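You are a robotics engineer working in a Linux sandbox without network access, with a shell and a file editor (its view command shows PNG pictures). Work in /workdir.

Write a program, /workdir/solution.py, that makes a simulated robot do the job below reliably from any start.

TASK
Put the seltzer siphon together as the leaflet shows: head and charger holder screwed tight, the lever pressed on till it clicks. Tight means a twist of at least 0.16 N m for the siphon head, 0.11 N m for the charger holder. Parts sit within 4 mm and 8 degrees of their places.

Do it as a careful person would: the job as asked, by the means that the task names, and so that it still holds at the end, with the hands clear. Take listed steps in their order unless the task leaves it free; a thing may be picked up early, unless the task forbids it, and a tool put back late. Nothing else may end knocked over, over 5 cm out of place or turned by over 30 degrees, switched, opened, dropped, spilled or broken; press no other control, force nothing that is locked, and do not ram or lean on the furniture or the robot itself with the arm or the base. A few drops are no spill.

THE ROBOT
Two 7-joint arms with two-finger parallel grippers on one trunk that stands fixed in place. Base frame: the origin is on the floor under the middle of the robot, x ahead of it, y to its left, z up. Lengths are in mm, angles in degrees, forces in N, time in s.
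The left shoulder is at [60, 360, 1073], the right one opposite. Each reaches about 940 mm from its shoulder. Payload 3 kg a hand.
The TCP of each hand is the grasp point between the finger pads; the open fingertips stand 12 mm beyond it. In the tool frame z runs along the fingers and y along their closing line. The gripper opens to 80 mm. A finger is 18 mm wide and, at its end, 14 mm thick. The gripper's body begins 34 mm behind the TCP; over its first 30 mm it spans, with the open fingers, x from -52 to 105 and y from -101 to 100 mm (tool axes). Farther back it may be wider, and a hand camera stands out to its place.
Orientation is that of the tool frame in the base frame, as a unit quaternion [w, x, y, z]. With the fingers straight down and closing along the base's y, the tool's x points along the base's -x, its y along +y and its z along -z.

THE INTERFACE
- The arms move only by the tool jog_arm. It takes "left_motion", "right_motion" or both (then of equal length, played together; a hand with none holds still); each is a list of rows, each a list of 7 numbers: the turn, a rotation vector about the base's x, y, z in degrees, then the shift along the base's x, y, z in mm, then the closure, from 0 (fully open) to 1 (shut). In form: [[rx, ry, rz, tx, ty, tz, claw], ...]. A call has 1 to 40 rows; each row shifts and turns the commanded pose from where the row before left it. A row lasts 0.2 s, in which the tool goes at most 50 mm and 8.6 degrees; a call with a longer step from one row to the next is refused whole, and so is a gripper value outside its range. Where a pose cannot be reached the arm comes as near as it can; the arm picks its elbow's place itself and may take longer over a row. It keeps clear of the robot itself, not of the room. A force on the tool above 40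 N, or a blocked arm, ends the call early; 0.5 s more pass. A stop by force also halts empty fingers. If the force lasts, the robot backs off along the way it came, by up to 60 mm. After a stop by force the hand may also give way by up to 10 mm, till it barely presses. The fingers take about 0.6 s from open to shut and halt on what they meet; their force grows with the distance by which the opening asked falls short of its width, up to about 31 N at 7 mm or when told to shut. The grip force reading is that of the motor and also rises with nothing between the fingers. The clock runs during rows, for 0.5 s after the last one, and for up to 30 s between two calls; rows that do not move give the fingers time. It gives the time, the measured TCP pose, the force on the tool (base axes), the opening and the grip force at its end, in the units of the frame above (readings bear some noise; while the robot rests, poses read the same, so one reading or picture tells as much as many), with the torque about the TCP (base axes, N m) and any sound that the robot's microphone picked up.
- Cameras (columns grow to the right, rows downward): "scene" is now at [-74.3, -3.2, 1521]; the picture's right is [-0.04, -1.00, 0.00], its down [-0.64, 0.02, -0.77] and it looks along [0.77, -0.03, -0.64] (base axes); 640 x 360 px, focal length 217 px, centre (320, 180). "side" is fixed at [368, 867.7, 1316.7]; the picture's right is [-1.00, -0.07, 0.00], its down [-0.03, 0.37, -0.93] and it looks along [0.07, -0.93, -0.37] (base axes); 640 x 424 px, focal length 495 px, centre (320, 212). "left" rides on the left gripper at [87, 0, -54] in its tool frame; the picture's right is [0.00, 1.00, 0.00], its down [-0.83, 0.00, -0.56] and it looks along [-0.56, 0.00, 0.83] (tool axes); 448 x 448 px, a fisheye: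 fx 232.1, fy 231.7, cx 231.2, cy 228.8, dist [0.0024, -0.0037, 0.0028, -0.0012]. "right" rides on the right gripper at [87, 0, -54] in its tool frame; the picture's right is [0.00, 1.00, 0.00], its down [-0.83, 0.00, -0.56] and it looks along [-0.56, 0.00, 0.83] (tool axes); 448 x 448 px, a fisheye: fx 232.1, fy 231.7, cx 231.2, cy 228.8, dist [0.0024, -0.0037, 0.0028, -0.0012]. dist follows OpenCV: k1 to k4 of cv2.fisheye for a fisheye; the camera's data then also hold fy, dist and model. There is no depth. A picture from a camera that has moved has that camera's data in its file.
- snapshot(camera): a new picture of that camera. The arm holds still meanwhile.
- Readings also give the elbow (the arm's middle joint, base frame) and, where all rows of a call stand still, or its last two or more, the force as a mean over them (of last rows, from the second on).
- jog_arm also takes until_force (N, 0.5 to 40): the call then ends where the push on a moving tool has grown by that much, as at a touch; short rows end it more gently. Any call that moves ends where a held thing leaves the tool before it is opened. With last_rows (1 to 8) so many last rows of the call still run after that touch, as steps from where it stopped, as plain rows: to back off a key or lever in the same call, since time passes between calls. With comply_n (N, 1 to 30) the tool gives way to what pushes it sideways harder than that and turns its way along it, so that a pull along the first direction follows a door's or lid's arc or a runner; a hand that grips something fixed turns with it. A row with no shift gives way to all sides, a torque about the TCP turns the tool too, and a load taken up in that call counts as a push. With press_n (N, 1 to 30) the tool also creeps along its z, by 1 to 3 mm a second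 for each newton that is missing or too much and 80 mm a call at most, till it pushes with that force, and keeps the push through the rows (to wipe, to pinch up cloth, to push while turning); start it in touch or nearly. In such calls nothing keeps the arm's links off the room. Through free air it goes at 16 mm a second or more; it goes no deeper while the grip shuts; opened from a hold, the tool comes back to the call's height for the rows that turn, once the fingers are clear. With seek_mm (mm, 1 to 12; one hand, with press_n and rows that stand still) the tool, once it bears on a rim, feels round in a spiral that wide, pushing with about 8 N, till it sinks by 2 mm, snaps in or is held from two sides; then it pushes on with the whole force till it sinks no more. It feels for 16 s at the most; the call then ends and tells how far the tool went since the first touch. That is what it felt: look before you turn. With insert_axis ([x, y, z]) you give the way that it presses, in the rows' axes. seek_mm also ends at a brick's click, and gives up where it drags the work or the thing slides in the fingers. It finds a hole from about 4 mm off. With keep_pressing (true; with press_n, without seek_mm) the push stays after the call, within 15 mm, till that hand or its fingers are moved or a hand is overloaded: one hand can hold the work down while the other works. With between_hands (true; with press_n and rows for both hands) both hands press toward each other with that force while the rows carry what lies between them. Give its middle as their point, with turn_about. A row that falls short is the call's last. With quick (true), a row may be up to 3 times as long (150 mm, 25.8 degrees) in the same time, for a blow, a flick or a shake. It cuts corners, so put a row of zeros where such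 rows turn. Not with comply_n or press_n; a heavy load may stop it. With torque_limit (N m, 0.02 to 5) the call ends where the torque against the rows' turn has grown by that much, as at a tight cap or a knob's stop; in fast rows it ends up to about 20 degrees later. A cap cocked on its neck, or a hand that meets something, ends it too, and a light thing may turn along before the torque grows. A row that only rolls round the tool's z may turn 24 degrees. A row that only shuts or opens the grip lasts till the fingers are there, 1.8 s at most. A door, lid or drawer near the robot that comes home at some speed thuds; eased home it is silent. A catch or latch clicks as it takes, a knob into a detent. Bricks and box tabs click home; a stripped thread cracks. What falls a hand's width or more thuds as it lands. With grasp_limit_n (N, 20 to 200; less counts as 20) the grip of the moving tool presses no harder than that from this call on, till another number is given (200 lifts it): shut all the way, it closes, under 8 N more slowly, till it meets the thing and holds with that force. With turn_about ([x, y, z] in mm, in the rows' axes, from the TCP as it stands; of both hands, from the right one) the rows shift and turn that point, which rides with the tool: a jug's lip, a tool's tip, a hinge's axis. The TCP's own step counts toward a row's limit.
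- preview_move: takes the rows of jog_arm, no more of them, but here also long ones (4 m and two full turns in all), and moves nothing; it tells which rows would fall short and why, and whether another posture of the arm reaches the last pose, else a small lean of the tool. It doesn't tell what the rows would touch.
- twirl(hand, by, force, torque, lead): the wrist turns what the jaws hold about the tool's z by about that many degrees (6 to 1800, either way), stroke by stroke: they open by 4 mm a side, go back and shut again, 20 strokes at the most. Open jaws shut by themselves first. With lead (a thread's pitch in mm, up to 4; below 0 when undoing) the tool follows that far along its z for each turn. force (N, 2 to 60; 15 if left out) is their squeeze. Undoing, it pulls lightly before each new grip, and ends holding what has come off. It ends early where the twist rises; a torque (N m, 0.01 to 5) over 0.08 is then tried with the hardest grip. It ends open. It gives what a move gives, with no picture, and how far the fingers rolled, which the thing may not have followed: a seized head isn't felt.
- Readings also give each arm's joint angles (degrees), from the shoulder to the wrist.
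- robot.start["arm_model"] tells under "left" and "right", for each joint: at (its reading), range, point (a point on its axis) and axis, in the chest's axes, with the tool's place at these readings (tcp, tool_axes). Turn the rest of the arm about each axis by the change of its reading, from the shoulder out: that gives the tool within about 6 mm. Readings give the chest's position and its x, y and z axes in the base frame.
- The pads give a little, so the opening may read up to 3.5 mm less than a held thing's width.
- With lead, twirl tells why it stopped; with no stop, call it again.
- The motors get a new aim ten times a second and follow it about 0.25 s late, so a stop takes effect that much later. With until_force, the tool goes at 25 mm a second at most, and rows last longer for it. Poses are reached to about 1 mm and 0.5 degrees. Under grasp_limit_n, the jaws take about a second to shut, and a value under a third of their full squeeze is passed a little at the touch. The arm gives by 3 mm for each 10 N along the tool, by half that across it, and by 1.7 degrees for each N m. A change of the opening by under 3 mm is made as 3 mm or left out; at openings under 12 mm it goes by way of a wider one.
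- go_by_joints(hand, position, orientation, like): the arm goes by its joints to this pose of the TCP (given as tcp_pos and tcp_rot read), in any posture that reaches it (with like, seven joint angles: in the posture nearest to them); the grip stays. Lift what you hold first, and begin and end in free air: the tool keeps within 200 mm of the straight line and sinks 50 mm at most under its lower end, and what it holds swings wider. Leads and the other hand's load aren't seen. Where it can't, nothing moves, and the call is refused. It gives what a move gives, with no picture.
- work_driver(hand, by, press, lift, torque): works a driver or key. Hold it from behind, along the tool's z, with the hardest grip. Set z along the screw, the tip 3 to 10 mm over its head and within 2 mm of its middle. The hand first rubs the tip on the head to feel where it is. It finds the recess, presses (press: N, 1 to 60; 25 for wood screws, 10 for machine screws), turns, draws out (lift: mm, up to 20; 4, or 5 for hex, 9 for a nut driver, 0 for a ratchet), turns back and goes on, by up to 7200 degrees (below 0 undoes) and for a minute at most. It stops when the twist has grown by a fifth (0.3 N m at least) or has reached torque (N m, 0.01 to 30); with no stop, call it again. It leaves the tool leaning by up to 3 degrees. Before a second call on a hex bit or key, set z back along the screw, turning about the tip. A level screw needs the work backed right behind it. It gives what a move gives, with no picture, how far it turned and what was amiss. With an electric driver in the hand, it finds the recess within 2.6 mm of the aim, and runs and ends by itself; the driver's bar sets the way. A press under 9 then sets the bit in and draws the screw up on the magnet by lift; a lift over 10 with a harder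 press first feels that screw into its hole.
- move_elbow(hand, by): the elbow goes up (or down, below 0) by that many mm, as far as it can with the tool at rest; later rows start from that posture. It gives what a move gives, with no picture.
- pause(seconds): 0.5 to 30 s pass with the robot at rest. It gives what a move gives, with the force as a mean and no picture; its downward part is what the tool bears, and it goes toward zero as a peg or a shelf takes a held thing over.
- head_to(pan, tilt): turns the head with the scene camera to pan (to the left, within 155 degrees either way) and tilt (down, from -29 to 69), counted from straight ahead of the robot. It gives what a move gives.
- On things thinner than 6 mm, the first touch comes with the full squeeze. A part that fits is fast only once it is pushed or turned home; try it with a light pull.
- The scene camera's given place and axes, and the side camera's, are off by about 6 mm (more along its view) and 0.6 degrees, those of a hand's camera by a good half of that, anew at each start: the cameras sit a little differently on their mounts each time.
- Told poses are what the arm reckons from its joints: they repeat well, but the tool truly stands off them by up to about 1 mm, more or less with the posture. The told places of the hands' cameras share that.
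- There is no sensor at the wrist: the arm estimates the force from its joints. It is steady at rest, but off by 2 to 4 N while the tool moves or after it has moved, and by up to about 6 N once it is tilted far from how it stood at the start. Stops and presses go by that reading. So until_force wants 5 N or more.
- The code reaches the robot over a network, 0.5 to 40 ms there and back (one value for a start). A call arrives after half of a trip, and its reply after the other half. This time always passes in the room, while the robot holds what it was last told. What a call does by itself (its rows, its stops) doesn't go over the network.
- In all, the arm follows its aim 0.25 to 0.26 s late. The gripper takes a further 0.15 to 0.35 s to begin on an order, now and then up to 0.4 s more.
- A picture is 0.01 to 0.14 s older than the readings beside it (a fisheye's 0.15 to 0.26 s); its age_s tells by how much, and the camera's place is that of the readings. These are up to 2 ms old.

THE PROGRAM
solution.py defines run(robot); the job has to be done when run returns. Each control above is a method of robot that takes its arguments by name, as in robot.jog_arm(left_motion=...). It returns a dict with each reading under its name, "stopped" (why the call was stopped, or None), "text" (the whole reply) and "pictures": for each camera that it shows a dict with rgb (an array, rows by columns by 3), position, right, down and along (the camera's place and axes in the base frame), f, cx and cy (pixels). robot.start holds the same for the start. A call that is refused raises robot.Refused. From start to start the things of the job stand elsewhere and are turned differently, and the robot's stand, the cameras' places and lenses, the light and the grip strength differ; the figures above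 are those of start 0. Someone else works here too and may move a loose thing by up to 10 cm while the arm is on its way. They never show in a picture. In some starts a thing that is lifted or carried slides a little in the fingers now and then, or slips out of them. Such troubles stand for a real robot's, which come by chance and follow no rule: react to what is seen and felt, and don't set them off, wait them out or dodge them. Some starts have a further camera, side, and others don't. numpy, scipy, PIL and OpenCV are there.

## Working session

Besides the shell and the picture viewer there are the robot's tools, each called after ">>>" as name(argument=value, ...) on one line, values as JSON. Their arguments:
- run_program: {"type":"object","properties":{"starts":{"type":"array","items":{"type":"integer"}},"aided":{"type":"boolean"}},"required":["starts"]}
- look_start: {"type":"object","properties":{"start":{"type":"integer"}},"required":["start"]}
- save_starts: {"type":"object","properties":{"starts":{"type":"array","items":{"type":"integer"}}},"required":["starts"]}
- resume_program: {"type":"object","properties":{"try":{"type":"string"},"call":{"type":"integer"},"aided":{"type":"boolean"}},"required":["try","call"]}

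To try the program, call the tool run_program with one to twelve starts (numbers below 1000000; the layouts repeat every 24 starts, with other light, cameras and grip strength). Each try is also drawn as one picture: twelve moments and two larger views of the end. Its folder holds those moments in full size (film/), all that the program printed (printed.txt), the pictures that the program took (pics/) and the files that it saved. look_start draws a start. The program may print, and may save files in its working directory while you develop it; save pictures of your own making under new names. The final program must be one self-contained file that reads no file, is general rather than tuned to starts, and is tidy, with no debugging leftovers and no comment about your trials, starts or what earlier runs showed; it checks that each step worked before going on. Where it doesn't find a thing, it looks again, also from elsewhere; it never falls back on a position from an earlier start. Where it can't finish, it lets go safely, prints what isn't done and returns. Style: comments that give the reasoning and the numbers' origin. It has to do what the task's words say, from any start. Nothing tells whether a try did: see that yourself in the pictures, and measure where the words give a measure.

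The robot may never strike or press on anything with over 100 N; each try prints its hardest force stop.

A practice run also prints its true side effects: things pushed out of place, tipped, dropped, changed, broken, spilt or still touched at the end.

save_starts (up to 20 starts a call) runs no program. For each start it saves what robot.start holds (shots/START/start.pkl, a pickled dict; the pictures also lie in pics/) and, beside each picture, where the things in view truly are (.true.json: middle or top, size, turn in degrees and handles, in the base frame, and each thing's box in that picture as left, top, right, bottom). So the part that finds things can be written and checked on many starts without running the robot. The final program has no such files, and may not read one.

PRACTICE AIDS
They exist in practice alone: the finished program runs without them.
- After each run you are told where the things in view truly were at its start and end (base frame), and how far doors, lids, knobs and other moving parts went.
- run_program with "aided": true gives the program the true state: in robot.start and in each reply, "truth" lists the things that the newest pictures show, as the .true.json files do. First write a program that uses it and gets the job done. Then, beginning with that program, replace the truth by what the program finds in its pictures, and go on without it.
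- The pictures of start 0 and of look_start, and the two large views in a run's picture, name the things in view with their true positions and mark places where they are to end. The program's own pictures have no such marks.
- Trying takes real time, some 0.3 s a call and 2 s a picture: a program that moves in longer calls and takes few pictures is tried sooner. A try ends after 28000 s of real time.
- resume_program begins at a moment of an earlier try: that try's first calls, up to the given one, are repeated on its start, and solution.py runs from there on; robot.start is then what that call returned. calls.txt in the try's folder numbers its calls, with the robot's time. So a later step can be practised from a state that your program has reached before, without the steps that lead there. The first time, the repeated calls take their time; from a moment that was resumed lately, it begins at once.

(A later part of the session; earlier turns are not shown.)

```bash
cd /workdir && cat src/d_find.py src/e_arm.py
```

```text
# ---------------------------------------------------------------------------- finding things

STEP = 4.0
BENCH_X, BENCH_Y = np.arange(450, 1040, STEP), np.arange(-760, 560, STEP)


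def bench_plane(height):
    return np.stack(np.broadcast_arrays(BENCH_X[:, None], BENCH_Y, height), -1)


def resting(name, *turns):
    """The poses in which a part, turned in these ways, rests on the bench at the origin."""
    return [shift(z=TABLE - carried(way, SHAPES[name].points)[:, 2].min()) @ way for way in turns]


# What gives each thing away: its stuff, and the middle and radius of the patch made of it.
SIGNS = {"bottle": (BLUE, (0, 0, 80), 31), "rack": (WOOD, (0, 0, 30), 40),
         "seal": (RED, (0, 0, 3), 15), "head": (BRASS, (0, SOCKET, 36), 11),
         "holder": (BLACK, (0, 0, 28), 18), "charger": (BRASS, (0, 0, 42), 9),
         "lever": (BLACK, (-18, 0, 6), 12), "sleeve": (WHITE, (0, 0, 40), 14),
         "tube": (GREY, (0, 0, 162), 12)}
UPRIGHT, LYING = np.eye(4), turn(y=90)
SEAL_ON_PEG = shift(z=20)
IN_RACK = {"tube": [shift(z=6)], "sleeve": [shift(-55, 0, 20), shift(55, 0, 20)]}
RESTS = {name: resting(name, UPRIGHT) for name in SIGNS}
RESTS["holder"] = resting("holder", LYING, UPRIGHT)
RESTS["seal"] = [shift(z=TABLE) @ SEAL_ON_PEG]


def laid_on_plane(pictures, images, height):
    """The pictures' images on a level plane: NaN where it is out of sight or seen too flatly."""
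    plane = bench_plane(height)
    return np.array([np.where(unit(picture.camera[:3, 3] - plane)[..., 2] > 0.42,
                              read_at(image, picture.project(plane), np.nan), np.nan)
                     for picture, image in zip(pictures, images)])


def patches(picture, stuff, others):
    """An image of where the stuff may be: NaN where known things are in the way."""
    like = likeness(picture.tones, stuff)
    if stuff in (BLACK, WHITE):
        # These count where they stand out from what is around, which shadows don't.
        light = cv2.GaussianBlur(picture.tones[..., 0], (0, 0), 1) + 0.02
        around = cv2.morphologyEx(light, cv2.MORPH_CLOSE if stuff == BLACK else cv2.MORPH_OPEN,
                                  cv2.getStructuringElement(cv2.MORPH_ELLIPSE, (35, 35)))
        like = like * ramp(abs(np.log(light / around)), 0.2, 0.45)
    return np.where(picture.clear(others) > 0, like, np.nan).astype(np.float32)


def suspects(pictures, images, height, radius):
    """Points at this height where the images agree on a patch of about this radius, best first."""
    layers = laid_on_plane(pictures, images, height)
    like = (np.nansum(layers, 0) / (np.isfinite(layers).sum(0) + 0.5)) ** 2
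    size = radius / STEP
    patch = ndimage.gaussian_filter(like, 0.6 * size) - ndimage.gaussian_filter(like, 2 * size)
    peaks = (patch == ndimage.maximum_filter(patch, int(2 * size) + 3)) & (patch > 0.03)
    for cell in map(tuple, np.argwhere(peaks)[np.argsort(-patch[peaks])]):
        blobs = ndimage.label(patch > 0.5 * patch[cell])[0]
        if np.ptp(np.argwhere(blobs == blobs[cell]), axis=0).max() < 7 * size:  # not a long rim
            yield bench_plane(height)[cell]


def best_views(pictures, body, others, count):
    """The pictures that show the body largest and least hidden."""
    def merit(picture):
        points = carried(picture.pose_of(body), body.shape.points[:30])
        seen = picture.shows(points, [*picture.grippers, *others]).mean()
        return seen ** 2 / length(points[0] - picture.camera[:3, 3])

    merits = [merit(picture) for picture in pictures]
    return [pictures[n] for n in np.argsort(merits)[::-1][:count] if merits[n] > 0.3 * max(merits)]


def is_round(name, pose):
    """Whether turning the part about the vertical changes nothing."""
    return name not in ("head", "lever", "rack") and abs(pose[2, 2]) > 0.95


def guesses(name, pictures, others, rests):
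    """Rough poses for a part: each suspect patch with the turn that suits the edges best."""
    stuff, sign, radius = SIGNS[name]
    images = [patches(picture, stuff, others) for picture in pictures]
    places = [[point for point in suspects(pictures, images, carried(rest, sign)[2], radius)
               if not any(other.covers(point) for other in others)] for rest in rests]
    for rank, (rest, points) in itertools.product(range(6), zip(rests, places)):
        for point in points[rank:rank + 1]:
            pivot, tries = shift(*point), []
            centred = shift(*-carried(rest, sign)) @ rest
            views = best_views(pictures, Body(SHAPES[name], pivot @ centred), others, 2)
            slack = 0.3 * np.ptp(carried(rest, SHAPES[name].points)[:, 0]) + 3
            for yaw in [0] if is_round(name, rest) else range(0, 360, 20):
                body = Body(SHAPES[name], pivot @ turn(z=yaw) @ centred)
                play = Play([body], [slack, 8, 0, 0, 0, 11], pivot @ turn(z=yaw))
                tries.append((search(views, lambda _, body=body: [body], play, count=int(30 * slack)),
                              body.pose))
            # The ends of a long part look much alike, so the runners-up get their chance.
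            yield [pose for _, pose in sorted(tries, key=lambda each: -each[0])[:4]]


def settled(name, pose, pictures, others, slack=3.0):
    """The part fitted to the pictures near a pose, and how well they bear it out (0 to 1)."""
    body = Body(SHAPES[name], pose)
    views = best_views(pictures, body, others, 4)
    spread = np.array([1, 1, 0, 0, 0, 0 if is_round(name, pose) else 1.5])
    search(views, lambda _: [body], Play([body], slack * spread, shift(*body.middle)), others)
    fit(views, [body], [Play([body], 2 * spread, shift(*body.middle))], others, (3, 2))
    return body, agreement(views, body, others)


def find(name, pictures, others, rests):
    """The part, if the pictures show it anywhere on the bench."""
    best, most = None, FOUND
    for poses in guesses(name, pictures, others, rests):
        for pose in poses:
            body, score = settled(name, pose, pictures, others)
            if score > most:
                best, most = body, score
        if most > SURE:
            break
    return best


def front_edge(pictures):
    """The x at which the bench begins: the strongest line across its plane, near the robot."""
    layers = laid_on_plane(pictures, [picture.tones[..., 0] for picture in pictures], TABLE)
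    steps = np.clip(layers[:, 2:] - layers[:, :-2], -0.2, 0.2)[:, BENCH_X[1:-1] < 680]
    lines = np.nansum(steps, (0, 2)) / (np.isfinite(steps).sum((0, 2)) + 200)
    return BENCH_X[1 + abs(lines).argmax()]


def strangers(pictures, known, edge):
    """Points that fill whatever else stands on the bench, and some of the air around it.

    A point is taken where nearly all pictures show an edge or a colour, as bare bench doesn't.
    """
    images = []
    for picture in pictures:
        busy = length(np.concatenate(picture.slope(0.7), -1)) > 0.16
        busy |= likeness(cv2.GaussianBlur(picture.tones, (0, 0), 1), GREY) < 0.7
        busy = cv2.dilate(busy.astype(np.float32), np.ones((3, 3)))
        images.append(np.where(picture.clear(known) > 0, busy, np.float32(np.nan)))
    heights, taken = TABLE + np.arange(4, 100, 6), []
    for height in heights:
        layers = laid_on_plane(pictures, images, height)
        taken.append(np.nansum(layers, 0) > np.maximum(0.9 * np.isfinite(layers).sum(0), 1.5))
    lumps = ndimage.label(np.array(taken) & (BENCH_X[:, None] > edge + 30), np.ones((3, 3, 3)))[0]
    real = (lumps > 0) & (np.bincount(lumps.ravel()) > 40)[lumps]  # smaller lumps are chance
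    points = np.array([bench_plane(height) for height in heights])[real]
    return np.unique(np.round(points / 8), axis=0) * 8


# ---------------------------------------------------------------------------- arms

def spots_of(poses, hand):
    """Tool poses as x, y, z, yaw and two swings. Ways are straight lines in these numbers.

    The last joint spans 328 degrees. The yaw is counted from the middle of that span, which
    turns with the arm, so that no way leads across the gap.
    """
    poses = np.reshape(poses, (-1, 4, 4))
    turned = Rotation.from_matrix((poses @ turn(y=180))[:, :3, :3])
    _, _, z, w = turned.as_quat().T
    reach = poses[:, :3, 3] - SHOULDERS[hand]
    middle = np.degrees(np.arctan2(reach[:, 1], reach[:, 0])) - 45 * SIDE[hand]
    yaw = middle + wrapped(np.degrees(2 * np.arctan2(z, w)) - middle)
    swing = (Rotation.from_rotvec(-yaw[:, None] * UP, True) * turned).as_rotvec(True)
    return np.c_[poses[:, :3, 3], yaw, swing[:, :2]]


def poses_at(spots):
    flat = np.reshape(spots, (-1, 6))
    poses = np.tile(np.eye(4), (len(flat), 1, 1))
    poses[:, :3, 3] = flat[:, :3]
    poses[:, :3, :3] = (Rotation.from_rotvec(flat[:, 3:4] * UP, True)
                        * Rotation.from_rotvec(flat[:, [4, 5, 3]] * (1, 1, 0), True)).as_matrix()
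    return (poses @ turn(y=180)).reshape(*np.shape(spots)[:-1], 4, 4)


def way_through(spots, step=40.0, swing=7.5):
    """The tool's pose after each row of a move through the spots, at step mm a row."""
    rows = []
    for first, second in zip(spots, spots[1:]):
        change = second - first
        count = max(length(change[:3]) / step, length(change[3:]) / swing, 1)
        rows += list(np.linspace(first, second, math.ceil(count) + 1)[1:])
    return poses_at(np.array(rows))


def hand_balls(opening):
    """Balls (x, y, z, radius in the tool frame) that fill fingers, gripper, camera and wrist."""
    fingers = [(x, side * (opening / 2 + y), z, radius) for side in (1, -1)
               for x, y, z, radius in ((3, 7, 5, 7), (-3, 7, 5, 7), (0, 9, -4, 8.5),
                                       (0, 14, -14, 8.5), (0, 17, -25, 10))]
    body = [(0, y, z, 22.5) for y in range(-80, 81, 16) for z in (-55, -80)]
    rest = [(-39, 0, -61, 19), (90, 0, -66, 23), (55, 0, -75, 12), (0, 0, -100, 40),
            (0, 0, -140, 48), (0, 0, -190, 52), (0, 0, -240, 52), (-50, 50, -130, 27),
            (-50, -50, -130, 27)]
    return np.array(fingers + body + rest, float)


def placed_balls(poses, balls):
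    centres = np.einsum("...ij,bj->...bi", poses[..., :3, :3], balls[:, :3])
    centres += poses[..., None, :3, 3]
    return np.concatenate([centres, np.broadcast_to(balls[:, 3:], centres[..., :1].shape)], -1)


class Arm:
    """Plays moves through on the arm's model, many at a time."""

    def __init__(self, hand, model, chest):
        self.hand, self.zero = hand, np.array(model["at"], float)
        self.limits = np.array(model["range"], float)
        self.limits[3, 0] = 36  # the elbow is straight at 27 degrees
        self.points = carried(chest, model["point"])
        self.axes = unit(np.array(model["axis"]) @ chest[:3, :3].T)
        self.tool = shift(*model["tcp"])
        self.tool[:3, :3] = np.transpose(model["tool_axes"])
        self.tool = chest @ self.tool
        self.twists = np.zeros((7, 4, 4))
        self.twists[:, :3, :3] = np.cross(np.eye(3), self.axes[:, None])
        self.twists[:, :3, 3] = np.cross(self.points, self.axes)
        # The forearm runs back from the wrist, which is wider along its own hinge.
        along = self.axes[4] * np.sign(self.axes[4] @ (self.points[4] - self.points[3]))
        self.forearm = np.array([
            [*(self.points[4] - back * along + aside * self.axes[5]), radius]
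            for back, aside, radius in [(back, 0, 58) for back in range(0, 400, 55)]
            + [(back, aside, 42) for back in (0, 55, 110, 165) for aside in (-75, 75)]])
        self.home = tool_pose((500, 400 * SIDE[hand], 1090))
        self.home_joints = self.reach(self.home[None], self.zero, self.tool)[0][0]

    def links(self, joints):
        angles = np.radians(joints - self.zero)[..., None, None]
        steps = (np.eye(4) + np.sin(angles) * self.twists
                 + (1 - np.cos(angles)) * (self.twists @ self.twists))
        return np.stack(list(itertools.accumulate(np.moveaxis(steps, -3, 0), np.matmul)), -3)

    def follow(self, joints, ways):
        """The joints along ways[row, n], and the strain on each way (inf: it can't be gone).

        The robot takes the smallest joint motion that does a row, and so does this.
        """
        joints = np.tile(joints, (ways.shape[1], 1))
        track, lost = [], np.zeros(len(joints), bool)
        for row, goals in enumerate([*ways, ways[-1], ways[-1], ways[-1]]):
            links = self.links(joints)
            tools = links[:, 6] @ self.tool
            axes = np.einsum("nkij,kj->nki", links[..., :3, :3], self.axes)
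            pivots = np.einsum("nkij,kj->nki", links[..., :3, :3], self.points) + links[..., :3, 3]
            rates = np.concatenate([np.cross(axes, tools[:, None, :3, 3] - pivots) / 300, axes], 2)
            miss = np.c_[(goals - tools)[:, :3, 3] / 300, np.radians(turn_between(tools, goals))]
            solved = np.linalg.solve(rates.transpose(0, 2, 1) @ rates + 1e-3 * np.eye(6),
                                     miss[..., None])
            joints = joints + np.degrees(rates @ solved)[..., 0]
            lost |= length(miss) > (0.01 if row > len(ways) + 1 else 0.6)
            track.append(joints)
        track = np.array(track)
        leeway = np.minimum(track - self.limits[:, 0], self.limits[:, 1] - track).min(0)
        strain = (np.maximum(25 - leeway, 0) ** 2).sum(1) / 200
        return track, np.where(lost | (leeway.min(1) < 3), np.inf, strain)

    def reach(self, goals, joints=None, tool=None):
        """The joints at each of the goals and the strain, coming straight from home."""
        first = spots_of(self.home if tool is None else tool, self.hand)
        ways = poses_at(np.linspace(first, spots_of(goals, self.hand), 16)[1:])
        track, strain = self.follow(self.home_joints if joints is None else joints, ways)
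        return track[-1], strain

    def balls(self, joints, tools, opening):
        return np.concatenate([placed_balls(tools, hand_balls(opening)),
                               placed_balls(self.links(joints)[..., 4, :, :], self.forearm)], -2)


def gaps(balls, points):
    """The least room between each set of balls[n, :] and the points, up to 40 mm."""
    room = np.full(balls.shape[:-1], 40.0)
    if len(points):
        reach = balls[..., 3:] + 40
        near = ((balls[..., :3] > points.min(0) - reach)
                & (balls[..., :3] < points.max(0) + reach)).all(-1)
        distance = KDTree(points).query(balls[near][:, :3], distance_upper_bound=100)[0]
        room[near] = np.minimum(distance - balls[near][:, 3], 40)
    return room.min(-1)


def crowding(room):
    """The cost of passing this close: none from 25 mm on, forbidden under 4 mm."""
    return np.where(room < 4, np.inf, (np.maximum(25 - room, 0) / 10) ** 2)


def cloud(bodies):
    return np.vstack([np.empty((0, 3))]
                     + [carried(body.pose, body.shape.points[:900]) for body in bodies])


class Rig:
    """The robot, what it knows of the bench, and moves that keep clear of all that."""

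    def __init__(self, robot):
        self.robot, self.now = robot, robot.start
        chest = shift(*self.now["chest position"])
        chest[:3, :3] = np.transpose(self.now["chest axes"])
        self.arms = {hand: Arm(hand, self.now["arm_model"][hand], chest) for hand in HANDS}
        self.closure = {hand: 0.0 for hand in HANDS}
        self.told_mounts = {hand: inverse(self.pose(hand)) @ camera_pose(self.now["pictures"][hand])
                            for hand in HANDS}
        self.mounts = {hand: Body(None, self.told_mounts[hand], hand) for hand in HANDS}
        self.things, self.strangers = {}, np.empty((0, 3))

    def pose(self, hand):
        pose = shift(*self.now[hand + "_tcp_pos"])
        pose[:3, :3] = Rotation.from_quat(np.roll(self.now[hand + "_tcp_rot"], -1)).as_matrix()
        return pose

    def joints(self, hand):
        return np.array(self.now[hand + "_joint angles"], float)

    def opening(self, hand):
        return self.now[hand + "_opening"]

    def held(self, hand):
        return [body for body in self.things.values() if body.hand == hand]

    def standing(self, *apart):
        return [body for body in self.things.values() if body.hand is None and body not in apart]

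    def look(self, *hands):
        """A picture from each of these hands. They share the bodies that stand for the tools."""
        tools = {hand: Body(None, self.pose(hand)) for hand in HANDS}
        shots = {hand: self.robot.snapshot(camera=hand)["pictures"][hand] for hand in hands}
        for hand in hands:  # a camera's pose is told with more digits than the tool's
            tools[hand].pose = camera_pose(shots[hand]) @ inverse(self.told_mounts[hand])
        openings = {hand: self.opening(hand) for hand in HANDS}
        return [Picture(shots[hand], hand, self.mounts[hand], tools, openings) for hand in hands]

    def jog(self, hand, way, rest=0, **options):
        """Goes through the poses, one a row, then rests for some rows. Returns why it stopped."""
        poses = np.array([self.pose(hand), *way])
        rows = np.zeros((len(way) + rest, 7))
        if len(way):
            rows[:len(way), :6] = np.c_[turn_between(poses[:-1], poses[1:]),
                                        np.diff(poses[:, :3, 3], axis=0)]
        rows[:, 6] = self.closure[hand]
        for first in range(0, len(rows), 40):
            self.now = self.robot.jog_arm(**{hand + "_motion": rows[first:first + 40].tolist()},
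                                          **options)
            if self.now["stopped"]:
                break
        return self.now["stopped"]

    def slide(self, hand, goal, step=15.0, swing=7.5, **options):
        """Straight to the goal. 15 mm a row keeps a chance knock under about 50 N."""
        way = way_through(spots_of([self.pose(hand), goal], hand), step, swing)
        return self.jog(hand, way, **options)

    def rise(self, hand, by, step=15.0, **options):
        return self.slide(hand, shift(z=by) @ self.pose(hand), step, **options)

    def grip(self, hand, opening):
        self.closure[hand] = 1 - min(opening, 80) / 80
        self.jog(hand, [], rest=3)

    def cost(self, hand, joints, tools, opening, aim=(), load=()):
        """How crowded the arm is in each of these states. It may come 8 mm closer to its aim."""
        balls = self.arms[hand].balls(joints, tools, opening)
        room = (balls[..., 2] - balls[..., 3]).min(-1) - TABLE
        cost = np.where(room < 1, np.inf, 0.0) + crowding(gaps(balls, cloud(aim)) * 2 + 8) / 2
        cost += crowding((balls[:, 10:, 2] - balls[:, 10:, 3]).min(-1) - TABLE) / 2
        for body in load:
            points = carried(body.pose, body.shape.points[:120])
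            balls = np.hstack([balls, placed_balls(tools, np.c_[points, np.zeros(len(points))])])
        cost += crowding(gaps(balls, cloud(self.standing(*aim))))
        # Strange things are known only roughly and taken too large, so they forbid nothing.
        cost += (np.clip(20 - gaps(balls, self.strangers), 0, 40) / 12) ** 2
        other = OTHER[hand]
        theirs = self.arms[other].balls(self.joints(other), self.pose(other), self.opening(other))
        apart = cdist(balls[..., :3].reshape(-1, 3), theirs[:, :3]) - theirs[:, 3]
        return cost + crowding((apart.min(1).reshape(balls.shape[:2]) - balls[..., 3]).min(1) - 15)

    def rate(self, hand, tools, opening, aim=(), back=(0, 0, 0)):
        """The cost of having the tool at each of these poses, and drawn back from there."""
        total = np.zeros(len(tools))
        for share in (0, 1) if np.any(back) else (0,):
            alive = np.flatnonzero(np.isfinite(total))
            poses = np.array(tools)
            poses[:, :3, 3] += share * np.asarray(back)
            if len(alive):
                joints, cost = self.arms[hand].reach(poses[alive])
                fine = np.isfinite(cost)
                if fine.any():
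                    cost[fine] += self.cost(hand, joints[fine], poses[alive][fine], opening, aim)
                total[alive] = np.maximum(total[alive], cost)
        return total

    def ways(self, hand, goal):
        """Ways to the goal: straight, round a side or over the top; the shortest first."""
        first, last = spots_of([self.pose(hand), goal], hand)
        aside = np.r_[unit(np.cross(last[:3] - first[:3], UP)), 0, 0, 0]
        routes = [[first, last]] + [[first, (first + last) / 2 + by * aside, last]
                                    for by in (-140, -70, 70, 140)]
        for lift, inward, swing in itertools.product(range(0, 330, 45), (0, 0.12), (1, 0.4)):
            corners = np.array([first, last]) * [1, 1, 1, 1, swing, swing]
            corners[:, :3] += inward * (SHOULDERS[hand] - corners[:, :3])
            corners[:, 2] = max(first[2], last[2]) + lift
            if corners[0, 2] < 1220 or not lift:
                routes.append([first, *corners, last])
        return sorted((way_through(route) for route in routes), key=len)

    def travel(self, hand, goal, aim=(), rest=0):
        """To the goal through free air."""
        arm, best, least = self.arms[hand], None, np.inf
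        for way in self.ways(hand, goal):
            if len(way) / 12 > least:
                break
            fine = way_through(spots_of([self.pose(hand), *way], hand), 21, 5)
            track, strain = arm.follow(self.joints(hand), fine[:, None])
            cost = strain[0] + len(way) / 12
            if cost < least:
                crowded = self.cost(hand, track[:len(fine), 0], fine,
                                    max(self.opening(hand), 80 * (1 - self.closure[hand])),
                                    aim, self.held(hand))
                cost += crowded.max() - min(max(crowded[0], crowded[-1]), 9)
            if cost < least:
                best, least = way, cost
        if best is None:
            raise Trouble(f"no free way for the {hand} hand")
        stopped = self.jog(hand, best, rest)
        if stopped or length(self.pose(hand)[:3, 3] - goal[:3, 3]) > 6:
            raise Trouble(f"the {hand} hand didn't arrive: {stopped or 'it fell short'}")

    def park(self, hand):
        arm = self.arms[hand]
        if abs(self.pose(hand) - arm.home).max() > 5:
            self.travel(hand, arm.home)
        # The elbow wanders from move to move, and the plans start from the home posture.
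        if abs(self.joints(hand) - arm.home_joints).max() > 20 and not self.held(hand):
            self.now = self.robot.go_by_joints(
                hand=hand, position=arm.home[:3, 3].tolist(), orientation=[0, 0, 1, 0],
                like=arm.home_joints.tolist())
```

```bash
cd /workdir && cat src/f_bench.py
```

```text
# ---------------------------------------------------------------------------- knowing the bench

# Where each hand looks from (x, y) and the yaws of its pictures. Several yaws at one place
# tell how the camera sits on the hand.
STATIONS = {"left": [((690, 150), (75, 0, -100)), ((730, 0), (-160,))],
            "right": [((690, -330), (-75, 0, 100)), ((740, -170), (160,))]}
LOOKOUT = 1050.0  # the fingers then pass 45 mm over the finished siphon
LANDMARKS = ("bottle", "rack", "seal")  # plain to find even with a camera that is off
LOOSE = ("tube", "sleeve", "head", "holder", "charger", "lever")  # each masks the later ones


class Bench(Rig):
    """Finds the things and keeps track of them."""

    def __init__(self, robot):
        super().__init__(robot)
        self.built, self.edge, self.calibrated = ["bottle"], None, False

    @property
    def siphon(self):
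        return [self.things[name] for name in self.built if name in self.things]

    def tour(self, aside):
        """Pictures of the whole bench by the empty hands, a list for each station."""
        stations = []
        for hand in HANDS:
            if not self.held(hand):
                self.park(OTHER[hand])
                self.grip(hand, 80)
                for point, yaws in STATIONS[hand]:
                    stations.append([])
                    for yaw in yaws:
                        self.travel(hand, tool_pose((*np.add(point, aside), LOOKOUT), yaw), rest=2)
                        stations[-1] += self.look(hand)
                self.park(hand)
        return stations

    def survey(self, wanted):
        """Finds all things anew. While a wanted one is missing it looks again from elsewhere."""
        for aside in ((0, 0), (-80, -130), (-40, 130)):
            stations = self.tour(aside)
            pictures = sum(stations, [])
            if not self.calibrated:
                self.mounts_by_fingers(pictures)
            missing = [name for name in LANDMARKS if not self.spot(name, pictures)]
            self.adjust(stations, LANDMARKS)
            missing += [name for name in LOOSE if not self.spot(name, pictures)]
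            self.calibrated = True
            self.edge = front_edge(pictures)
            self.strangers = strangers(pictures, self.standing(), self.edge)
            if not set(missing) & {"bottle", *wanted}:
                break
        return missing

    def mounts_by_fingers(self, pictures):
        """A camera may sit 9 mm off its told place; the hand's own fingers show by how much."""
        for hand, mount in self.mounts.items():
            own = [picture for picture in pictures if picture.hand == hand]
            search(own, lambda picture: picture.fingers[picture.hand],
                   Play([mount], [10, 10, 8, 0, 0, 0], mount.pose), count=2000)
            fit(own, [], [Play([mount], [3, 3, 3, 0.1, 0.1, 0.1])])

    def adjust(self, stations, names):
        """Fits these things to all pictures at once, and at first the cameras' mounts too."""
        bodies = [self.things[name] for name in names if self.things.get(name) in self.standing()
                  and name not in self.built[1:]]
        plays = [Play(self.siphon if body in self.siphon else [body], [3, 3, 0, 0, 0, 2])
                 for body in bodies]
        plays += [Play([picture.tools[picture.hand] for picture in station],
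                       [0.5, 0.5, 0.5, 0.05, 0.05, 0.05]) for station in stations]
        if not self.calibrated:
            plays += [Play([mount], [3, 3, 3, 0.4, 0.4, 0.4]) for mount in self.mounts.values()]
        fit(sum(stations, []), bodies, plays, self.standing())

    def spot(self, name, pictures):
        """Finds a thing where it was, in the rack, or else anywhere. Tells whether it did."""
        old = self.things.get(name)
        if name in self.built[1:] or old is not None and old.hand:
            return True
        with_it = {"bottle": self.built, "rack": IN_RACK, "seal": ["peg"]}.get(name, ())
        others = self.standing(old, *map(self.things.get, with_it))
        poses = [] if old is None else [old.pose]
        if "rack" in self.things:
            poses += [self.things["rack"].pose @ place for place in IN_RACK.get(name, ())]
        body, score = max((settled(name, pose, pictures, others) for pose in poses),
                          key=lambda each: each[1], default=(None, 0))
        if score < FOUND:
            body = find(name, pictures, others, RESTS[name])
        if name == "bottle" and old is not None:
            if body is not None:
                self.siphon_moved(body.pose[:3, 3] - old.pose[:3, 3], pictures)
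        elif body is None:
            self.things.pop(name, None)
        else:
            self.things[name] = body
            if name == "seal" and abs(body.pose[2, 3] - TABLE - SEAL_ON_PEG[2, 3]) < 2:
                self.things["peg"] = Body(SHAPES["peg"], body.pose @ inverse(SEAL_ON_PEG))
        return body is not None

    def siphon_moved(self, by, pictures):
        """The bottle is round, so only a head on it can tell whether it has been turned too."""
        for body in self.siphon:
            body.pose = shift(*by) @ body.pose
        if "head" in self.built:
            head, others = self.things["head"], self.standing(self.things["head"])
            best = max((settled("head", head.pose @ turn(z=yaw), pictures, others, 6)
                        for yaw in range(0, 360, 15)), key=lambda each: each[1])[0]
            yaw = turn_between(head.pose, best.pose)[2]
            Play(self.siphon, [0, 0, 0, 0, 0, 1]).set(yaw)

    def confirm(self, name, hand):
        """Fits a thing to a close picture by this hand, which makes up for that arm's own error."""
        old = self.things[name]
        group = self.siphon if name in self.built else [old]
        body, score = settled(name, old.pose, self.look(hand), self.standing(old))
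        if score < FOUND:
            raise Trouble(f"the {name} isn't where it was")
        change = body.pose @ inverse(old.pose)
        for each in group:
            each.pose = change @ each.pose

    def watch(self, hand, point):
        """Brings this hand's camera to see the point from the side, across the other's view.

        From 260 mm the two grippers can't meet, whichever way they are turned.
        """
        across = heading(point - (self.pose(OTHER[hand]) @ self.mounts[OTHER[hand]].pose)[:3, 3])
        tools, costs = [], []
        for yaw, away, up, tilt in itertools.product(
                -SIDE[hand] * np.arange(-20, 150, 20), (260, 310, 360), (50, 110), (25, 45)):
            eye = point + carried(turn(z=yaw), (-away, 0, up))
            tools.append(tool_pose(eye, yaw, tilt) @ shift(*-self.mounts[hand].pose[:3, 3]))
            costs.append(away / 50 + up / 150 + 3 * math.cos(math.radians(yaw - across)) ** 2)
        self.travel(hand, tools[np.argmin(costs + self.rate(hand, tools, 80))], rest=2)

    def sight(self, hand, body=None):
        """Fits the siphon, and a part that the hand holds over it, to a picture by each hand.

        The result is true for the working arm: the watching one is taken to be the one that
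        is off. Returns the pictures.
        """
        pictures = self.look(hand, OTHER[hand])
        siphon, others = self.siphon, list(self.things.values())
        stance = [pictures[1].tools[OTHER[hand]]]
        search(pictures, lambda _: siphon, Play(siphon, [4, 4, 0, 0, 0, 0]), others)
        fit(pictures, siphon, [Play(siphon, [3, 3, 0.3, 0, 0, 3]),
                               Play(stance, [1.5, 1.5, 1.5, 0.2, 0.2, 0.2])], others, (4, 2, 2))
        if body is not None:
            self.follow_slide(pictures, body)
        if agreement(pictures, self.things["bottle"], others) < FOUND:
            raise Trouble("the bottle isn't where it was")
        if body is not None and agreement(pictures, body, others) < FOUND:
            raise Trouble("the part doesn't sit in the fingers as it did")
        return pictures

    def follow_slide(self, pictures, body):
        """Between the pads a part can slide and swing, but not shift from one to the other."""
        others, results = self.standing(), []
        pivot = turn(y=math.degrees(math.atan2(body.pose[0, 2], body.pose[2, 2])))
        for slack in (0, 1):
            trial = Body(body.shape, body.pose, body.hand)
            search(pictures, lambda _, trial=trial: [trial],
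                   Play([trial], slack * np.array([5, 0, 8, 0, 8, 0]), pivot), others, 2000)
            fit(pictures, [trial], [Play([trial], [2, 0.3, 2, 0.3, 1.5, 2], pivot)], others, (4, 2, 2))
            results.append((agreement(pictures, trial, others) - 0.06 * slack, trial.pose))
        body.pose = max(results, key=lambda each: each[0])[1]
```

```bash
cd /workdir && head -c 29000 src/g_job.py
```

```text
# ---------------------------------------------------------------------------- handling the parts

class Grip(NamedTuple):
    """A way to take a part. Point and lines are in the part's own frame."""
    point: tuple  # what comes between the pads
    depth: float  # how far that is beyond the TCP; the pads end at 12
    width: float  # what the opening then reads
    lines: tuple  # the directions in which the jaws may close
    tilts: tuple  # how far the hand may lean, about that direction
    floor: float = -np.inf  # the fingertips stay above this height on the standing part
    spare: float = 22.0  # how much wider the jaws open

    @property
    def opening(self):
        return min(self.width + self.spare, 80)


def level(*yaws):
    return tuple(tuple(turn(z=yaw)[:3, 0]) for yaw in yaws)


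AROUND = level(*range(0, 360, 15))
STEEP, LEANING = (0, 12, -12), (0, 12, -12, 24, -24, 35, -35)
SLANTED = LEANING + (45, -45, 55, -55)
# From the side, with 10 mm between camera and bench and between gripper and spout.
HOLD = Grip((0, 0, 99), 6, 61.4, AROUND, (75,))
# The first grip puts a part on. Further ones serve to bring it within better reach.
GRIPS = {
    "bottle": [HOLD, Grip((0, 0, 168), 2, 34.7, AROUND, LEANING)],
    "sleeve": [Grip((0, 0, 57), 3, 31.5, AROUND, SLANTED)],
    "seal": [Grip((0, 0, 2.5), 8, 31.9, AROUND, STEEP)],
    "tube": [Grip((0, 0, 171), 6, 11.2, AROUND, LEANING, 165)],
    "head": [Grip((0, 0, 32), 3, 45.9, level(43, 137, 223, 317), LEANING)],  # past spout and socket
    "lever": [Grip((0, 0, 9), 6, 18.3, level(90, 270), LEANING),
              Grip((-21.5, 0, 6), 8, 61.5, level(0, 180), LEANING, spare=12)],
    "charger": [Grip((0, 0, 50), 3, 17.4, AROUND, LEANING)],
    "holder": [Grip((0, 0, 37), 3.5, 31.3, AROUND, SLANTED),
               Grip((0, 0, 30), 7, 31.3, AROUND, LEANING, spare=10),
               Grip((0, 0, 28.5), 6, 57, ((0, 0, 1), (0, 0, -1)), LEANING, spare=12)],
}


class Seat(NamedTuple):
    """Where and how a part goes on. Heights are counted from its place in the finished siphon."""
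    base: str
    point: tuple  # that place, in the frame of the base
    stops: tuple  # the heights at which it is lined up, each 5 mm before a rim has to pass another
    push: float  # the force (N) with which it is set down
    let_go: float  # it has to get this low before the fingers open
    rest: float = 0.0  # where it then sits: on the start of its thread, if it has one


SEATS = {
    "sleeve": Seat("bottle", (0, 0, 123), (60,), 7, 20),  # the fingertips meet the neck first
    "seal": Seat("bottle", (0, 0, 182), (7,), 7, 5),
    "tube": Seat("bottle", (0, 0, 27), (165,), 30, 4),
    "head": Seat("bottle", (0, 0, 166), (44, 29), 7, 9, 6.4),
    "lever": Seat("head", (0, 0, 54), (15,), 32, 4),
    "charger": Seat("head", (0, SOCKET, 22), (33,), 7, 10),
    "holder": Seat("head", (0, SOCKET, 37), (55, 18), 7, 8, 4.3),
}


class Plan(NamedTuple):
    cost: float = np.inf
    hand: str = None
    grip: Grip = None
    grasp: np.ndarray = None  # the tool's pose in the part's frame
    place: np.ndarray = None


COST = operator.attrgetter("cost")


def slant(tools):
    """The cost of leaning: a hand that points straight down is the most exact."""
    tilt = np.degrees(np.arccos(np.clip(-tools[..., 2, 2], -1, 1)))
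    return (tilt / 30) ** 2 + (np.maximum(tilt - 60, 0) / 5) ** 2


def grasps(grip, pose):
    """The tool poses that take a part, which has this pose, with this grip."""
    tools = []
    floor = max(TABLE + 2, pose[2, 3] + grip.floor if lean(pose) < 20 else 0)
    for line, tilt in itertools.product(np.array(grip.lines) @ pose[:3, :3].T, grip.tilts):
        if abs(line[2]) < 0.15:
            tool = tool_pose(carried(pose, grip.point), heading(line) - 90, tilt)
            tool = tool @ shift(z=-grip.depth)
            tips = carried(tool, [(9, 0, 12), (-9, 0, 12)])[:, 2].min()
            tools.append(shift(z=max(floor - tips, 0)) @ tool)
    return np.reshape(tools, (-1, 4, 4))


def approach(grip, tools):
    """From where the hand comes to a grasp: from above the low things, or from the side."""
    if grip is HOLD:
        return -60 * unit(tools[..., :3, 2] * (1, 1, 0))
    return np.maximum(TABLE + 90 - tools[..., 2, 3:], 45) * UP


def all_round(pose, step=20):
    """The pose, turned to all sides about the vertical through its origin."""
    there = shift(*pose[:3, 3])
    return np.array([there @ turn(z=yaw) @ inverse(there) @ pose for yaw in range(0, 360, step)])


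class Handling(Bench):
    """Takes parts up and sets them down."""

    def group(self, name):
        return self.siphon if name == "bottle" else [self.things[name]]

    def supports(self, body):
        return [other for other in self.standing(body) if other.covers(body.middle)]

    @contextlib.contextmanager
    def without(self, bodies):
        """For planning with things that will be elsewhere by then."""
        known = self.things
        self.things = {name: body for name, body in known.items() if body not in bodies}
        yield
        self.things = known

    def picks(self, group, grips):
        """The ways to take the group by its first body, the best one first."""
        pose, picks = group[0].pose, []
        for hand, grip in itertools.product(HANDS, grips):
            tools = grasps(grip, pose)
            costs = slant(tools) + self.rate(hand, tools, grip.opening,
                                             group + self.supports(group[0]), approach(grip, tools))
            picks += [Plan(cost, hand, grip, inverse(pose) @ tool)
                      for cost, tool in zip(costs, tools) if cost < np.inf]
        return sorted(picks, key=COST)

    def plan(self, name, pose, grips, places, lift, aim=(), extra=0.0):
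        """The best way to take a part from the pose to one of the places, coming from above."""
        group, best, tried = self.group(name), Plan(), set()
        there = [Body(body.shape, pose @ inverse(group[0].pose) @ body.pose) for body in group]
        with self.without(group):
            for pick in self.picks(there, grips):
                # Where any turn of the place will do, grasps that differ by a turn end alike.
                kind = (pick.hand, pick.grip, *pick.grasp[2 if len(places) > 1 else 0, :3].round(2))
                if pick.cost < best.cost and kind not in tried:
                    tried.add(kind)
                    best = min(best, self.placing(pick, places, lift, aim, extra), key=COST)
        return best

    def placing(self, pick, places, lift, aim=(), extra=0.0):
        """The plan, carried on to the best of the places."""
        tools = places @ pick.grasp
        # With its camera toward its own shoulder the wrist has the most room to turn.
        outward = unit((tools[:, :3, 3] - SHOULDERS[pick.hand]) * (1, 1, 0))
        costs = (extra + slant(tools) + (1 + (tools[:, :3, 0] * outward).sum(1)) / 2
                 + self.rate(pick.hand, tools, pick.grip.opening, aim, lift * UP))
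        return pick._replace(cost=pick.cost + costs.min(), place=places[costs.argmin()])

    def close_on(self, name, hand, grip, grasp):
        """Brings the hand to the grasp and shuts it."""
        body = self.things[name]
        aim = [body, *self.supports(body), *(self.siphon if name in self.built else ())]
        self.closure[hand] = 1 - grip.opening / 80
        back = shift(*approach(grip, body.pose @ grasp))
        self.travel(hand, back @ body.pose @ grasp, aim, rest=2)
        self.confirm(name, hand)
        self.retreats[hand] = back
        self.slide(hand, back @ body.pose @ grasp)
        if self.slide(hand, body.pose @ grasp, 5, until_force=10, rest=1):
            raise Trouble(f"the hand met something on its way to the {name}")
        self.confirm(name, hand)  # it may have been moved at the last moment
        self.slide(hand, body.pose @ grasp)
        self.grip(hand, 0)
        if abs(self.opening(hand) - grip.width) > 3.5:
            raise Trouble(f"the fingers didn't close on the {name} as they should")

    def take(self, name, plan):
        self.close_on(name, plan.hand, plan.grip, plan.grasp)
        change = inverse(self.things[name].pose @ plan.grasp)
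        for body in self.group(name):
            body.pose, body.hand = change @ body.pose, plan.hand
        self.grips[plan.hand] = plan.grip

    def check_hold(self, hand):
        if abs(self.opening(hand) - self.grips[hand].width) > 7:
            raise Trouble("the part has slipped out of the fingers")

    def lift(self, name, plan):
        """Takes the part and lifts it clear of what it stood in or on."""
        body = self.things[name]
        top = cloud(self.supports(body))[:, 2].max(initial=TABLE) if name != "bottle" else TABLE
        height = top - cloud([body])[:, 2].min() + 15
        self.take(name, plan)
        if self.rise(plan.hand, height, 10):
            raise Trouble(f"the {name} didn't come up")
        self.retreats[plan.hand] = None
        self.check_hold(plan.hand)

    def let_go(self, hand):
        """Opens the hand and draws it back. What it had stays where it is."""
        for body in self.held(hand):
            body.pose, body.hand = self.pose(hand) @ body.pose, None
        if self.closure[hand] == 1:
            self.grip(hand, self.opening(hand) + 20)
        self.draw_back(hand)

    def draw_back(self, hand):
        back, self.retreats[hand] = self.retreats[hand], None
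        if back is not None and self.slide(hand, back @ self.pose(hand), 12, rest=1):
            raise Trouble(f"the {hand} hand is caught")

    def sink(self, hand, by, force):
        """Straight down, ever more slowly, till the force is met. Tells whether it was."""
        shares = 1 - np.linspace(1, 0, min(math.ceil(by / 1.5), 40) + 1)[1:] ** 1.5
        return self.jog(hand, [shift(z=-by * share) @ self.pose(hand) for share in shares],
                        until_force=force)

    def set_down(self, name, plan):
        """Sets what the hand has down on the bench."""
        hand, body = plan.hand, self.things[name]
        goal = plan.place @ inverse(body.pose)
        self.travel(hand, shift(z=15) @ goal)
        self.check_hold(hand)
        self.retreats[hand] = shift(*approach(plan.grip, goal))
        if not self.sink(hand, 25, 7):
            raise Trouble(f"the {name} found nothing to stand on")
        self.let_go(hand)

    def spots(self, name, room):
        """Points of the bench, first the part's own, and their costs.

        The best ones have this much room around them and lie near to both arms.
        """
        points = np.mgrid[self.edge + 60:800:20, -300:301:20, TABLE:TABLE + 1].reshape(3, -1).T
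        points = np.vstack([(*self.things[name].pose[:2, 3], TABLE), points])
        # Straight down, a hand gets 770 mm from its shoulder.
        far = np.max([length((points - SHOULDERS[hand])[:, :2]) for hand in HANDS], 0)
        costs = (np.maximum(far - 690, 0) / 30) ** 2
        for body in self.standing(*self.group(name)):
            apart = cdist(points[:, :2], cloud([body])[:300, :2]).min(1)
            costs += (np.maximum(room - apart, 0) / 35) ** 2
            costs[1:][apart[1:] < 50] = np.inf
        apart = cdist(points[:, :2], self.strangers[:, :2]).min(1, initial=np.inf)
        return points, costs + (np.maximum(80 - apart, 0) / 15) ** 2

    def detour(self, name, seats, lift):
        """A plan to lay a part where, and turned so that, it can well be taken to be put on."""
        points, costs = self.spots(name, 170)
        point, middle = points[1 + costs[1:].argmin()], SHAPES[name].middle
        places = np.concatenate([all_round(shift(*point[:2]), 45) @ shift(*-carried(rest, middle)[:2])
                                 @ rest for rest in RESTS[name]])
        onward = [min(self.plan(name, place, GRIPS[name][:1], seats, lift, self.siphon).cost, 40)
                  for place in places]
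        return self.plan(name, self.things[name].pose, GRIPS[name], places, 15, extra=np.array(onward))


# ---------------------------------------------------------------------------- the job

class Job(Handling):
    def __init__(self, robot):
        super().__init__(robot)
        self.retreats, self.grips = dict.fromkeys(HANDS), dict.fromkeys(HANDS)
        self.turned = {"head": 0.0, "holder": 0.0}

    def holds(self, pose):
        """The ways to hold the bottle from the side if it has this pose, the best one first."""
        with self.without(self.siphon):
            return self.picks([Body(SHAPES["bottle"], pose)], [HOLD])

    def blocking(self, name, points):
        """What it costs to take a part while the siphon stands at each of the points."""
        radius = 60 if SEATS[name].base == "head" else 31  # with the spout, or the bottle alone
        least = np.full(len(points), 30.0)
        with self.without(self.siphon):
            picks = self.picks([self.things[name]], GRIPS[name])
        for hand, grip in {(pick.hand, pick.grip) for pick in picks}:
            own = [pick for pick in picks if (pick.hand, pick.grip) == (hand, grip)]
            tools = self.things[name].pose @ np.array([pick.grasp for pick in own])
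            arm = self.arms[hand]
            for pick, balls in zip(own, arm.balls(arm.reach(tools)[0], tools, grip.opening)):
                balls = balls[balls[:, 2] - balls[:, 3] < TABLE + 260]
                room = (cdist(points[:, :2], balls[:, :2]) - balls[:, 3]).min(1) - radius
                least = np.minimum(least, pick.cost + crowding(room) + 2 * (grip != GRIPS[name][0]))
        return least

    def make_room(self, name):
        """Moves the bottle, if need be, to where both hands can work on it and round it."""
        bottle = self.things[name]
        points, costs = self.spots(name, 100)
        costs += sum(self.blocking(part, points) for part in SEATS
                     if self.things.get(part) in self.standing(*self.siphon))
        costs[1:] += 3 + length(points[1:] - points[0]) / 200
        chosen = np.argsort(costs)[:12]
        places = np.array([shift(*points[n] - points[0]) @ bottle.pose for n in chosen])
        costs = costs[chosen] + [min(map(COST, self.holds(place)), default=np.inf) / 2
                                 for place in places]
        if chosen[costs.argmin()] != 0:
            grips = GRIPS[name][:2 if len(self.built) == 1 else 1]  # the neck is free only at first
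            places = np.concatenate([all_round(place, 45) for place in places])
            plan = self.plan(name, bottle.pose, grips, places, 15, extra=np.repeat(costs, 8))
            if plan.cost == np.inf:
                raise Trouble("the bottle can't be brought to a free place")
            self.lift(name, plan)
            self.set_down(name, plan)
            Play(self.siphon, [0, 0, 1, 0, 0, 0]).set(TABLE - bottle.pose[2, 3])
            self.confirm(name, plan.hand)
            self.park(plan.hand)

    def seat(self, name, pose=None):
        """The part's place on the siphon. All but the lever keep the turn that they come with."""
        place = self.things[SEATS[name].base].pose @ shift(*SEATS[name].point)
        if name == "lever" or pose is None:
            return place
        return shift(*place[:3, 3]) @ turn(z=heading(pose[:3, 0]))

    def fetch(self, name):
        """Gets the part into a hand and over its seat. Returns that hand."""
        body, lift = self.things[name], SEATS[name].stops[0] + 20
        seats = all_round(self.seat(name), 360 if name == "lever" else 20)
        if body.hand:
            plan = self.placing(Plan(0, body.hand, self.grips[body.hand], inverse(body.pose)),
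                                seats, lift, self.siphon)
        else:
            plan = self.plan(name, body.pose, GRIPS[name][:1], seats, lift, self.siphon)
            detour = self.detour(name, seats, lift) if plan.cost > 12 else plan
            if detour.cost + 3 < plan.cost:
                self.lift(name, detour)
                self.set_down(name, detour)
                self.park(detour.hand)
                plan = self.plan(name, body.pose, GRIPS[name][:1], seats, lift, self.siphon)
        if plan.cost == np.inf:
            raise Trouble(f"no hand can put the {name} on")
        if not body.hand:
            self.lift(name, plan)
        self.travel(plan.hand, shift(z=lift) @ plan.place @ plan.grasp)
        self.check_hold(plan.hand)
        return plan.hand

    def height(self, name):
        """How far the part is above its seat."""
        body = self.things[name]
        pose = self.pose(body.hand) @ body.pose if body.hand else body.pose
        return pose[2, 3] - self.seat(name)[2, 3]

    def line_up(self, name, hand, within):
        """Looks and corrects till the part hangs straight over its seat."""
        body = self.things[name]
        for _ in range(4):
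            self.sight(hand, body)
            pose = self.pose(hand) @ body.pose
            goal = shift(z=self.height(name)) @ self.seat(name, pose)
            if self.slide(hand, goal @ inverse(body.pose), 5, 2):
                break
            if length(goal[:3, 3] - pose[:3, 3]) < within:
                return
        raise Trouble(f"the {name} can't be lined up")

    def put(self, name):
        seat, body = SEATS[name], self.things[name]
        hand = self.fetch(name)
        self.grip(OTHER[hand], 80)
        self.watch(OTHER[hand], self.seat(name)[:3, 3] + seat.stops[0] * UP)
        top = self.pose(hand)[2, 3]
        try:
            for stop in seat.stops:
                self.line_up(name, hand, 5)
                if self.height(name) > stop + 1 and self.rise(hand, stop - self.height(name), 4, until_force=8, rest=2):
                    raise Trouble(f"the {name} met something above its seat")
            self.line_up(name, hand, 1)
            # The arm gives by 0.6 mm for each newton, so it aims that much lower.
            self.sink(hand, self.height(name) + 0.6 * seat.push + 3, seat.push)
            clicked = self.now.get("heard")
        finally:
            self.retreats[hand] = shift(z=top - self.pose(hand)[2, 3])
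        if self.height(name) > seat.let_go:
            raise Trouble(f"the {name} stuck {self.height(name):.0f} mm above its seat")
        self.retreats[hand] = shift(z=45)
        self.let_go(hand)
        body.pose = shift(z=seat.rest) @ self.seat(name, body.pose)
        self.inspect(name, hand, seat.rest)
        if name == "lever" and not clicked:
            raise Trouble("the lever didn't click")
        self.built.append(name)
        for hidden in {"head": ("sleeve", "seal", "tube"), "holder": ("charger",)}.get(name, ()):
            del self.things[hidden]
        self.park(OTHER[hand])
        self.park(hand)

    def inspect(self, name, hand, height):
        """Makes sure that the part sits on its seat, at this height."""
        body, others = self.things[name], self.standing()
        pictures = self.sight(hand)
        search(pictures, lambda _: [body], Play([body], [2, 2, 4, 0, 0, 0]), others)
        fit(pictures, [body], [Play([body], [2, 2, 2, 1, 1, 3], shift(*carried(body.pose, GRIPS[name][0].point)))], others, (3, 2))
        off = carried(body.pose, GRIPS[name][0].point) - carried(self.seat(name), GRIPS[name][0].point) - height * UP
        if agreement(pictures, body, others) < FOUND or length(off) > 3 or lean(body.pose) > 6:
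            raise Trouble(f"the {name} doesn't sit in its place")

    def screw(self, name):
        body, grip = self.things[name], GRIPS[name][0]._replace(tilts=(0,))
        if name == "holder":  # the fingers go round above the lever
            grip = grip._replace(point=(0, 0, 47))
        strain = {hand: self.stroke_start(name, OTHER[hand], grip).cost for hand in HANDS}
        plan = min((hold._replace(cost=hold.cost + strain[hold.hand])
                    for hold in self.holds(self.things["bottle"].pose)), key=COST, default=Plan())
        if plan.cost == np.inf:
            raise Trouble("the bottle can't be held where it stands")
        self.close_on("bottle", plan.hand, HOLD, plan.grasp)
        hand, tight = OTHER[plan.hand], False
        for _ in range(8):
            self.close_on(name, hand, grip, self.stroke_start(name, hand, grip).grasp)
            tight = self.stroke(name, hand)
            self.let_go(hand)
            if tight:
                break
        self.park(hand)
        self.let_go(plan.hand)
        self.park(plan.hand)
        if not tight:
            raise Trouble(f"the {name} doesn't get tight")

    def stroke_start(self, name, hand, grip):
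        """The grasp from which the wrist can best make half a turn clockwise."""
        pose = self.things[name].pose
        tools = grasps(grip, pose)
        middle = heading(pose[:3, 3] - SHOULDERS[hand]) - 45 * SIDE[hand]
        tool = tools[abs(spots_of(tools, hand)[:, 3] - middle - 90).argmin()]
        strain = self.arms[hand].reach(np.array([tool, tool @ turn(z=180), shift(z=45) @ tool]))[1]
        return Plan(strain.max(), hand, grip, inverse(pose) @ tool)

    def twist(self, hand):
        return (self.now[hand + "_moment"][2] - self.now[OTHER[hand] + "_moment"][2]) / 2

    def roll(self, name, hand, by, step, **options):
        before = self.pose(hand)
        stopped = self.slide(hand, before @ turn(z=by), swing=step, **options)
        done = -turn_between(before, self.pose(hand))[2]
        self.turned[name] += done
        body = self.things[name]
        body.pose = body.pose @ turn(z=-done) @ shift(z=-min(done / 720 * SEATS[name].rest, self.height(name)))
        return stopped

    def stroke(self, name, hand):
        """Turns by half a turn at most. Tells whether the part has come tight."""
        idle, end = self.twist(hand), self.turned[name] + 180
        tight = False
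        while self.turned[name] < end - 3 and not tight:
            step = 4 if self.turned[name] < 600 else 2
            if self.roll(name, hand, min(end - self.turned[name], 23 * step), step, press_n=4, torque_limit=0.45):
                for _ in range(8):
                    self.roll(name, hand, 1.5, 1, rest=2)
                    tight = self.twist(hand) - idle > 0.35
                    if tight:
                        self.slide(hand, self.pose(hand) @ turn(z=-2))
                        break
        self.rise(hand, 2)
        return tight

    def recover(self, name):
        """Frees the hands as far as that is safe, and looks at the bench anew."""
        for hand in sorted(HANDS, key=lambda each: -self.pose(each)[2, 3]):
            if self.held(hand) and self.opening(hand) > 3:
                self.draw_back(hand)
            else:
                self.let_go(hand)
            self.park(hand)
        missing = set(self.survey([name] if self.calibrated else LANDMARKS + LOOSE)) & {"bottle", name}
        if missing:
            raise Trouble(f"the {missing.pop()} is nowhere to be seen")


STEPS = [(Job.make_room, "bottle"), (Job.put, "sleeve"), (Job.put, "seal"), (Job.put, "tube"),
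         (Job.put, "head"), (Job.screw, "head"), (Job.put, "lever"), (Job.put, "charger"),
         (Job.put, "holder"), (Job.screw, "holder")]
ATTEMPTS = 4


def run(robot):
    job = Job(robot)
    for number, (step, name) in enumerate(STEPS):
        for attempt in range(ATTEMPTS):
            try:
                if attempt or not number:
                    job.recover(name)
                step(job, name)
                break
            except (Trouble, robot.Refused) as trouble:
                print(f"{name}: {trouble}")
        else:
            print("not done:", [(step.__name__, name) for step, name in STEPS[number:]])
            return
    print("The siphon is put together.")
```

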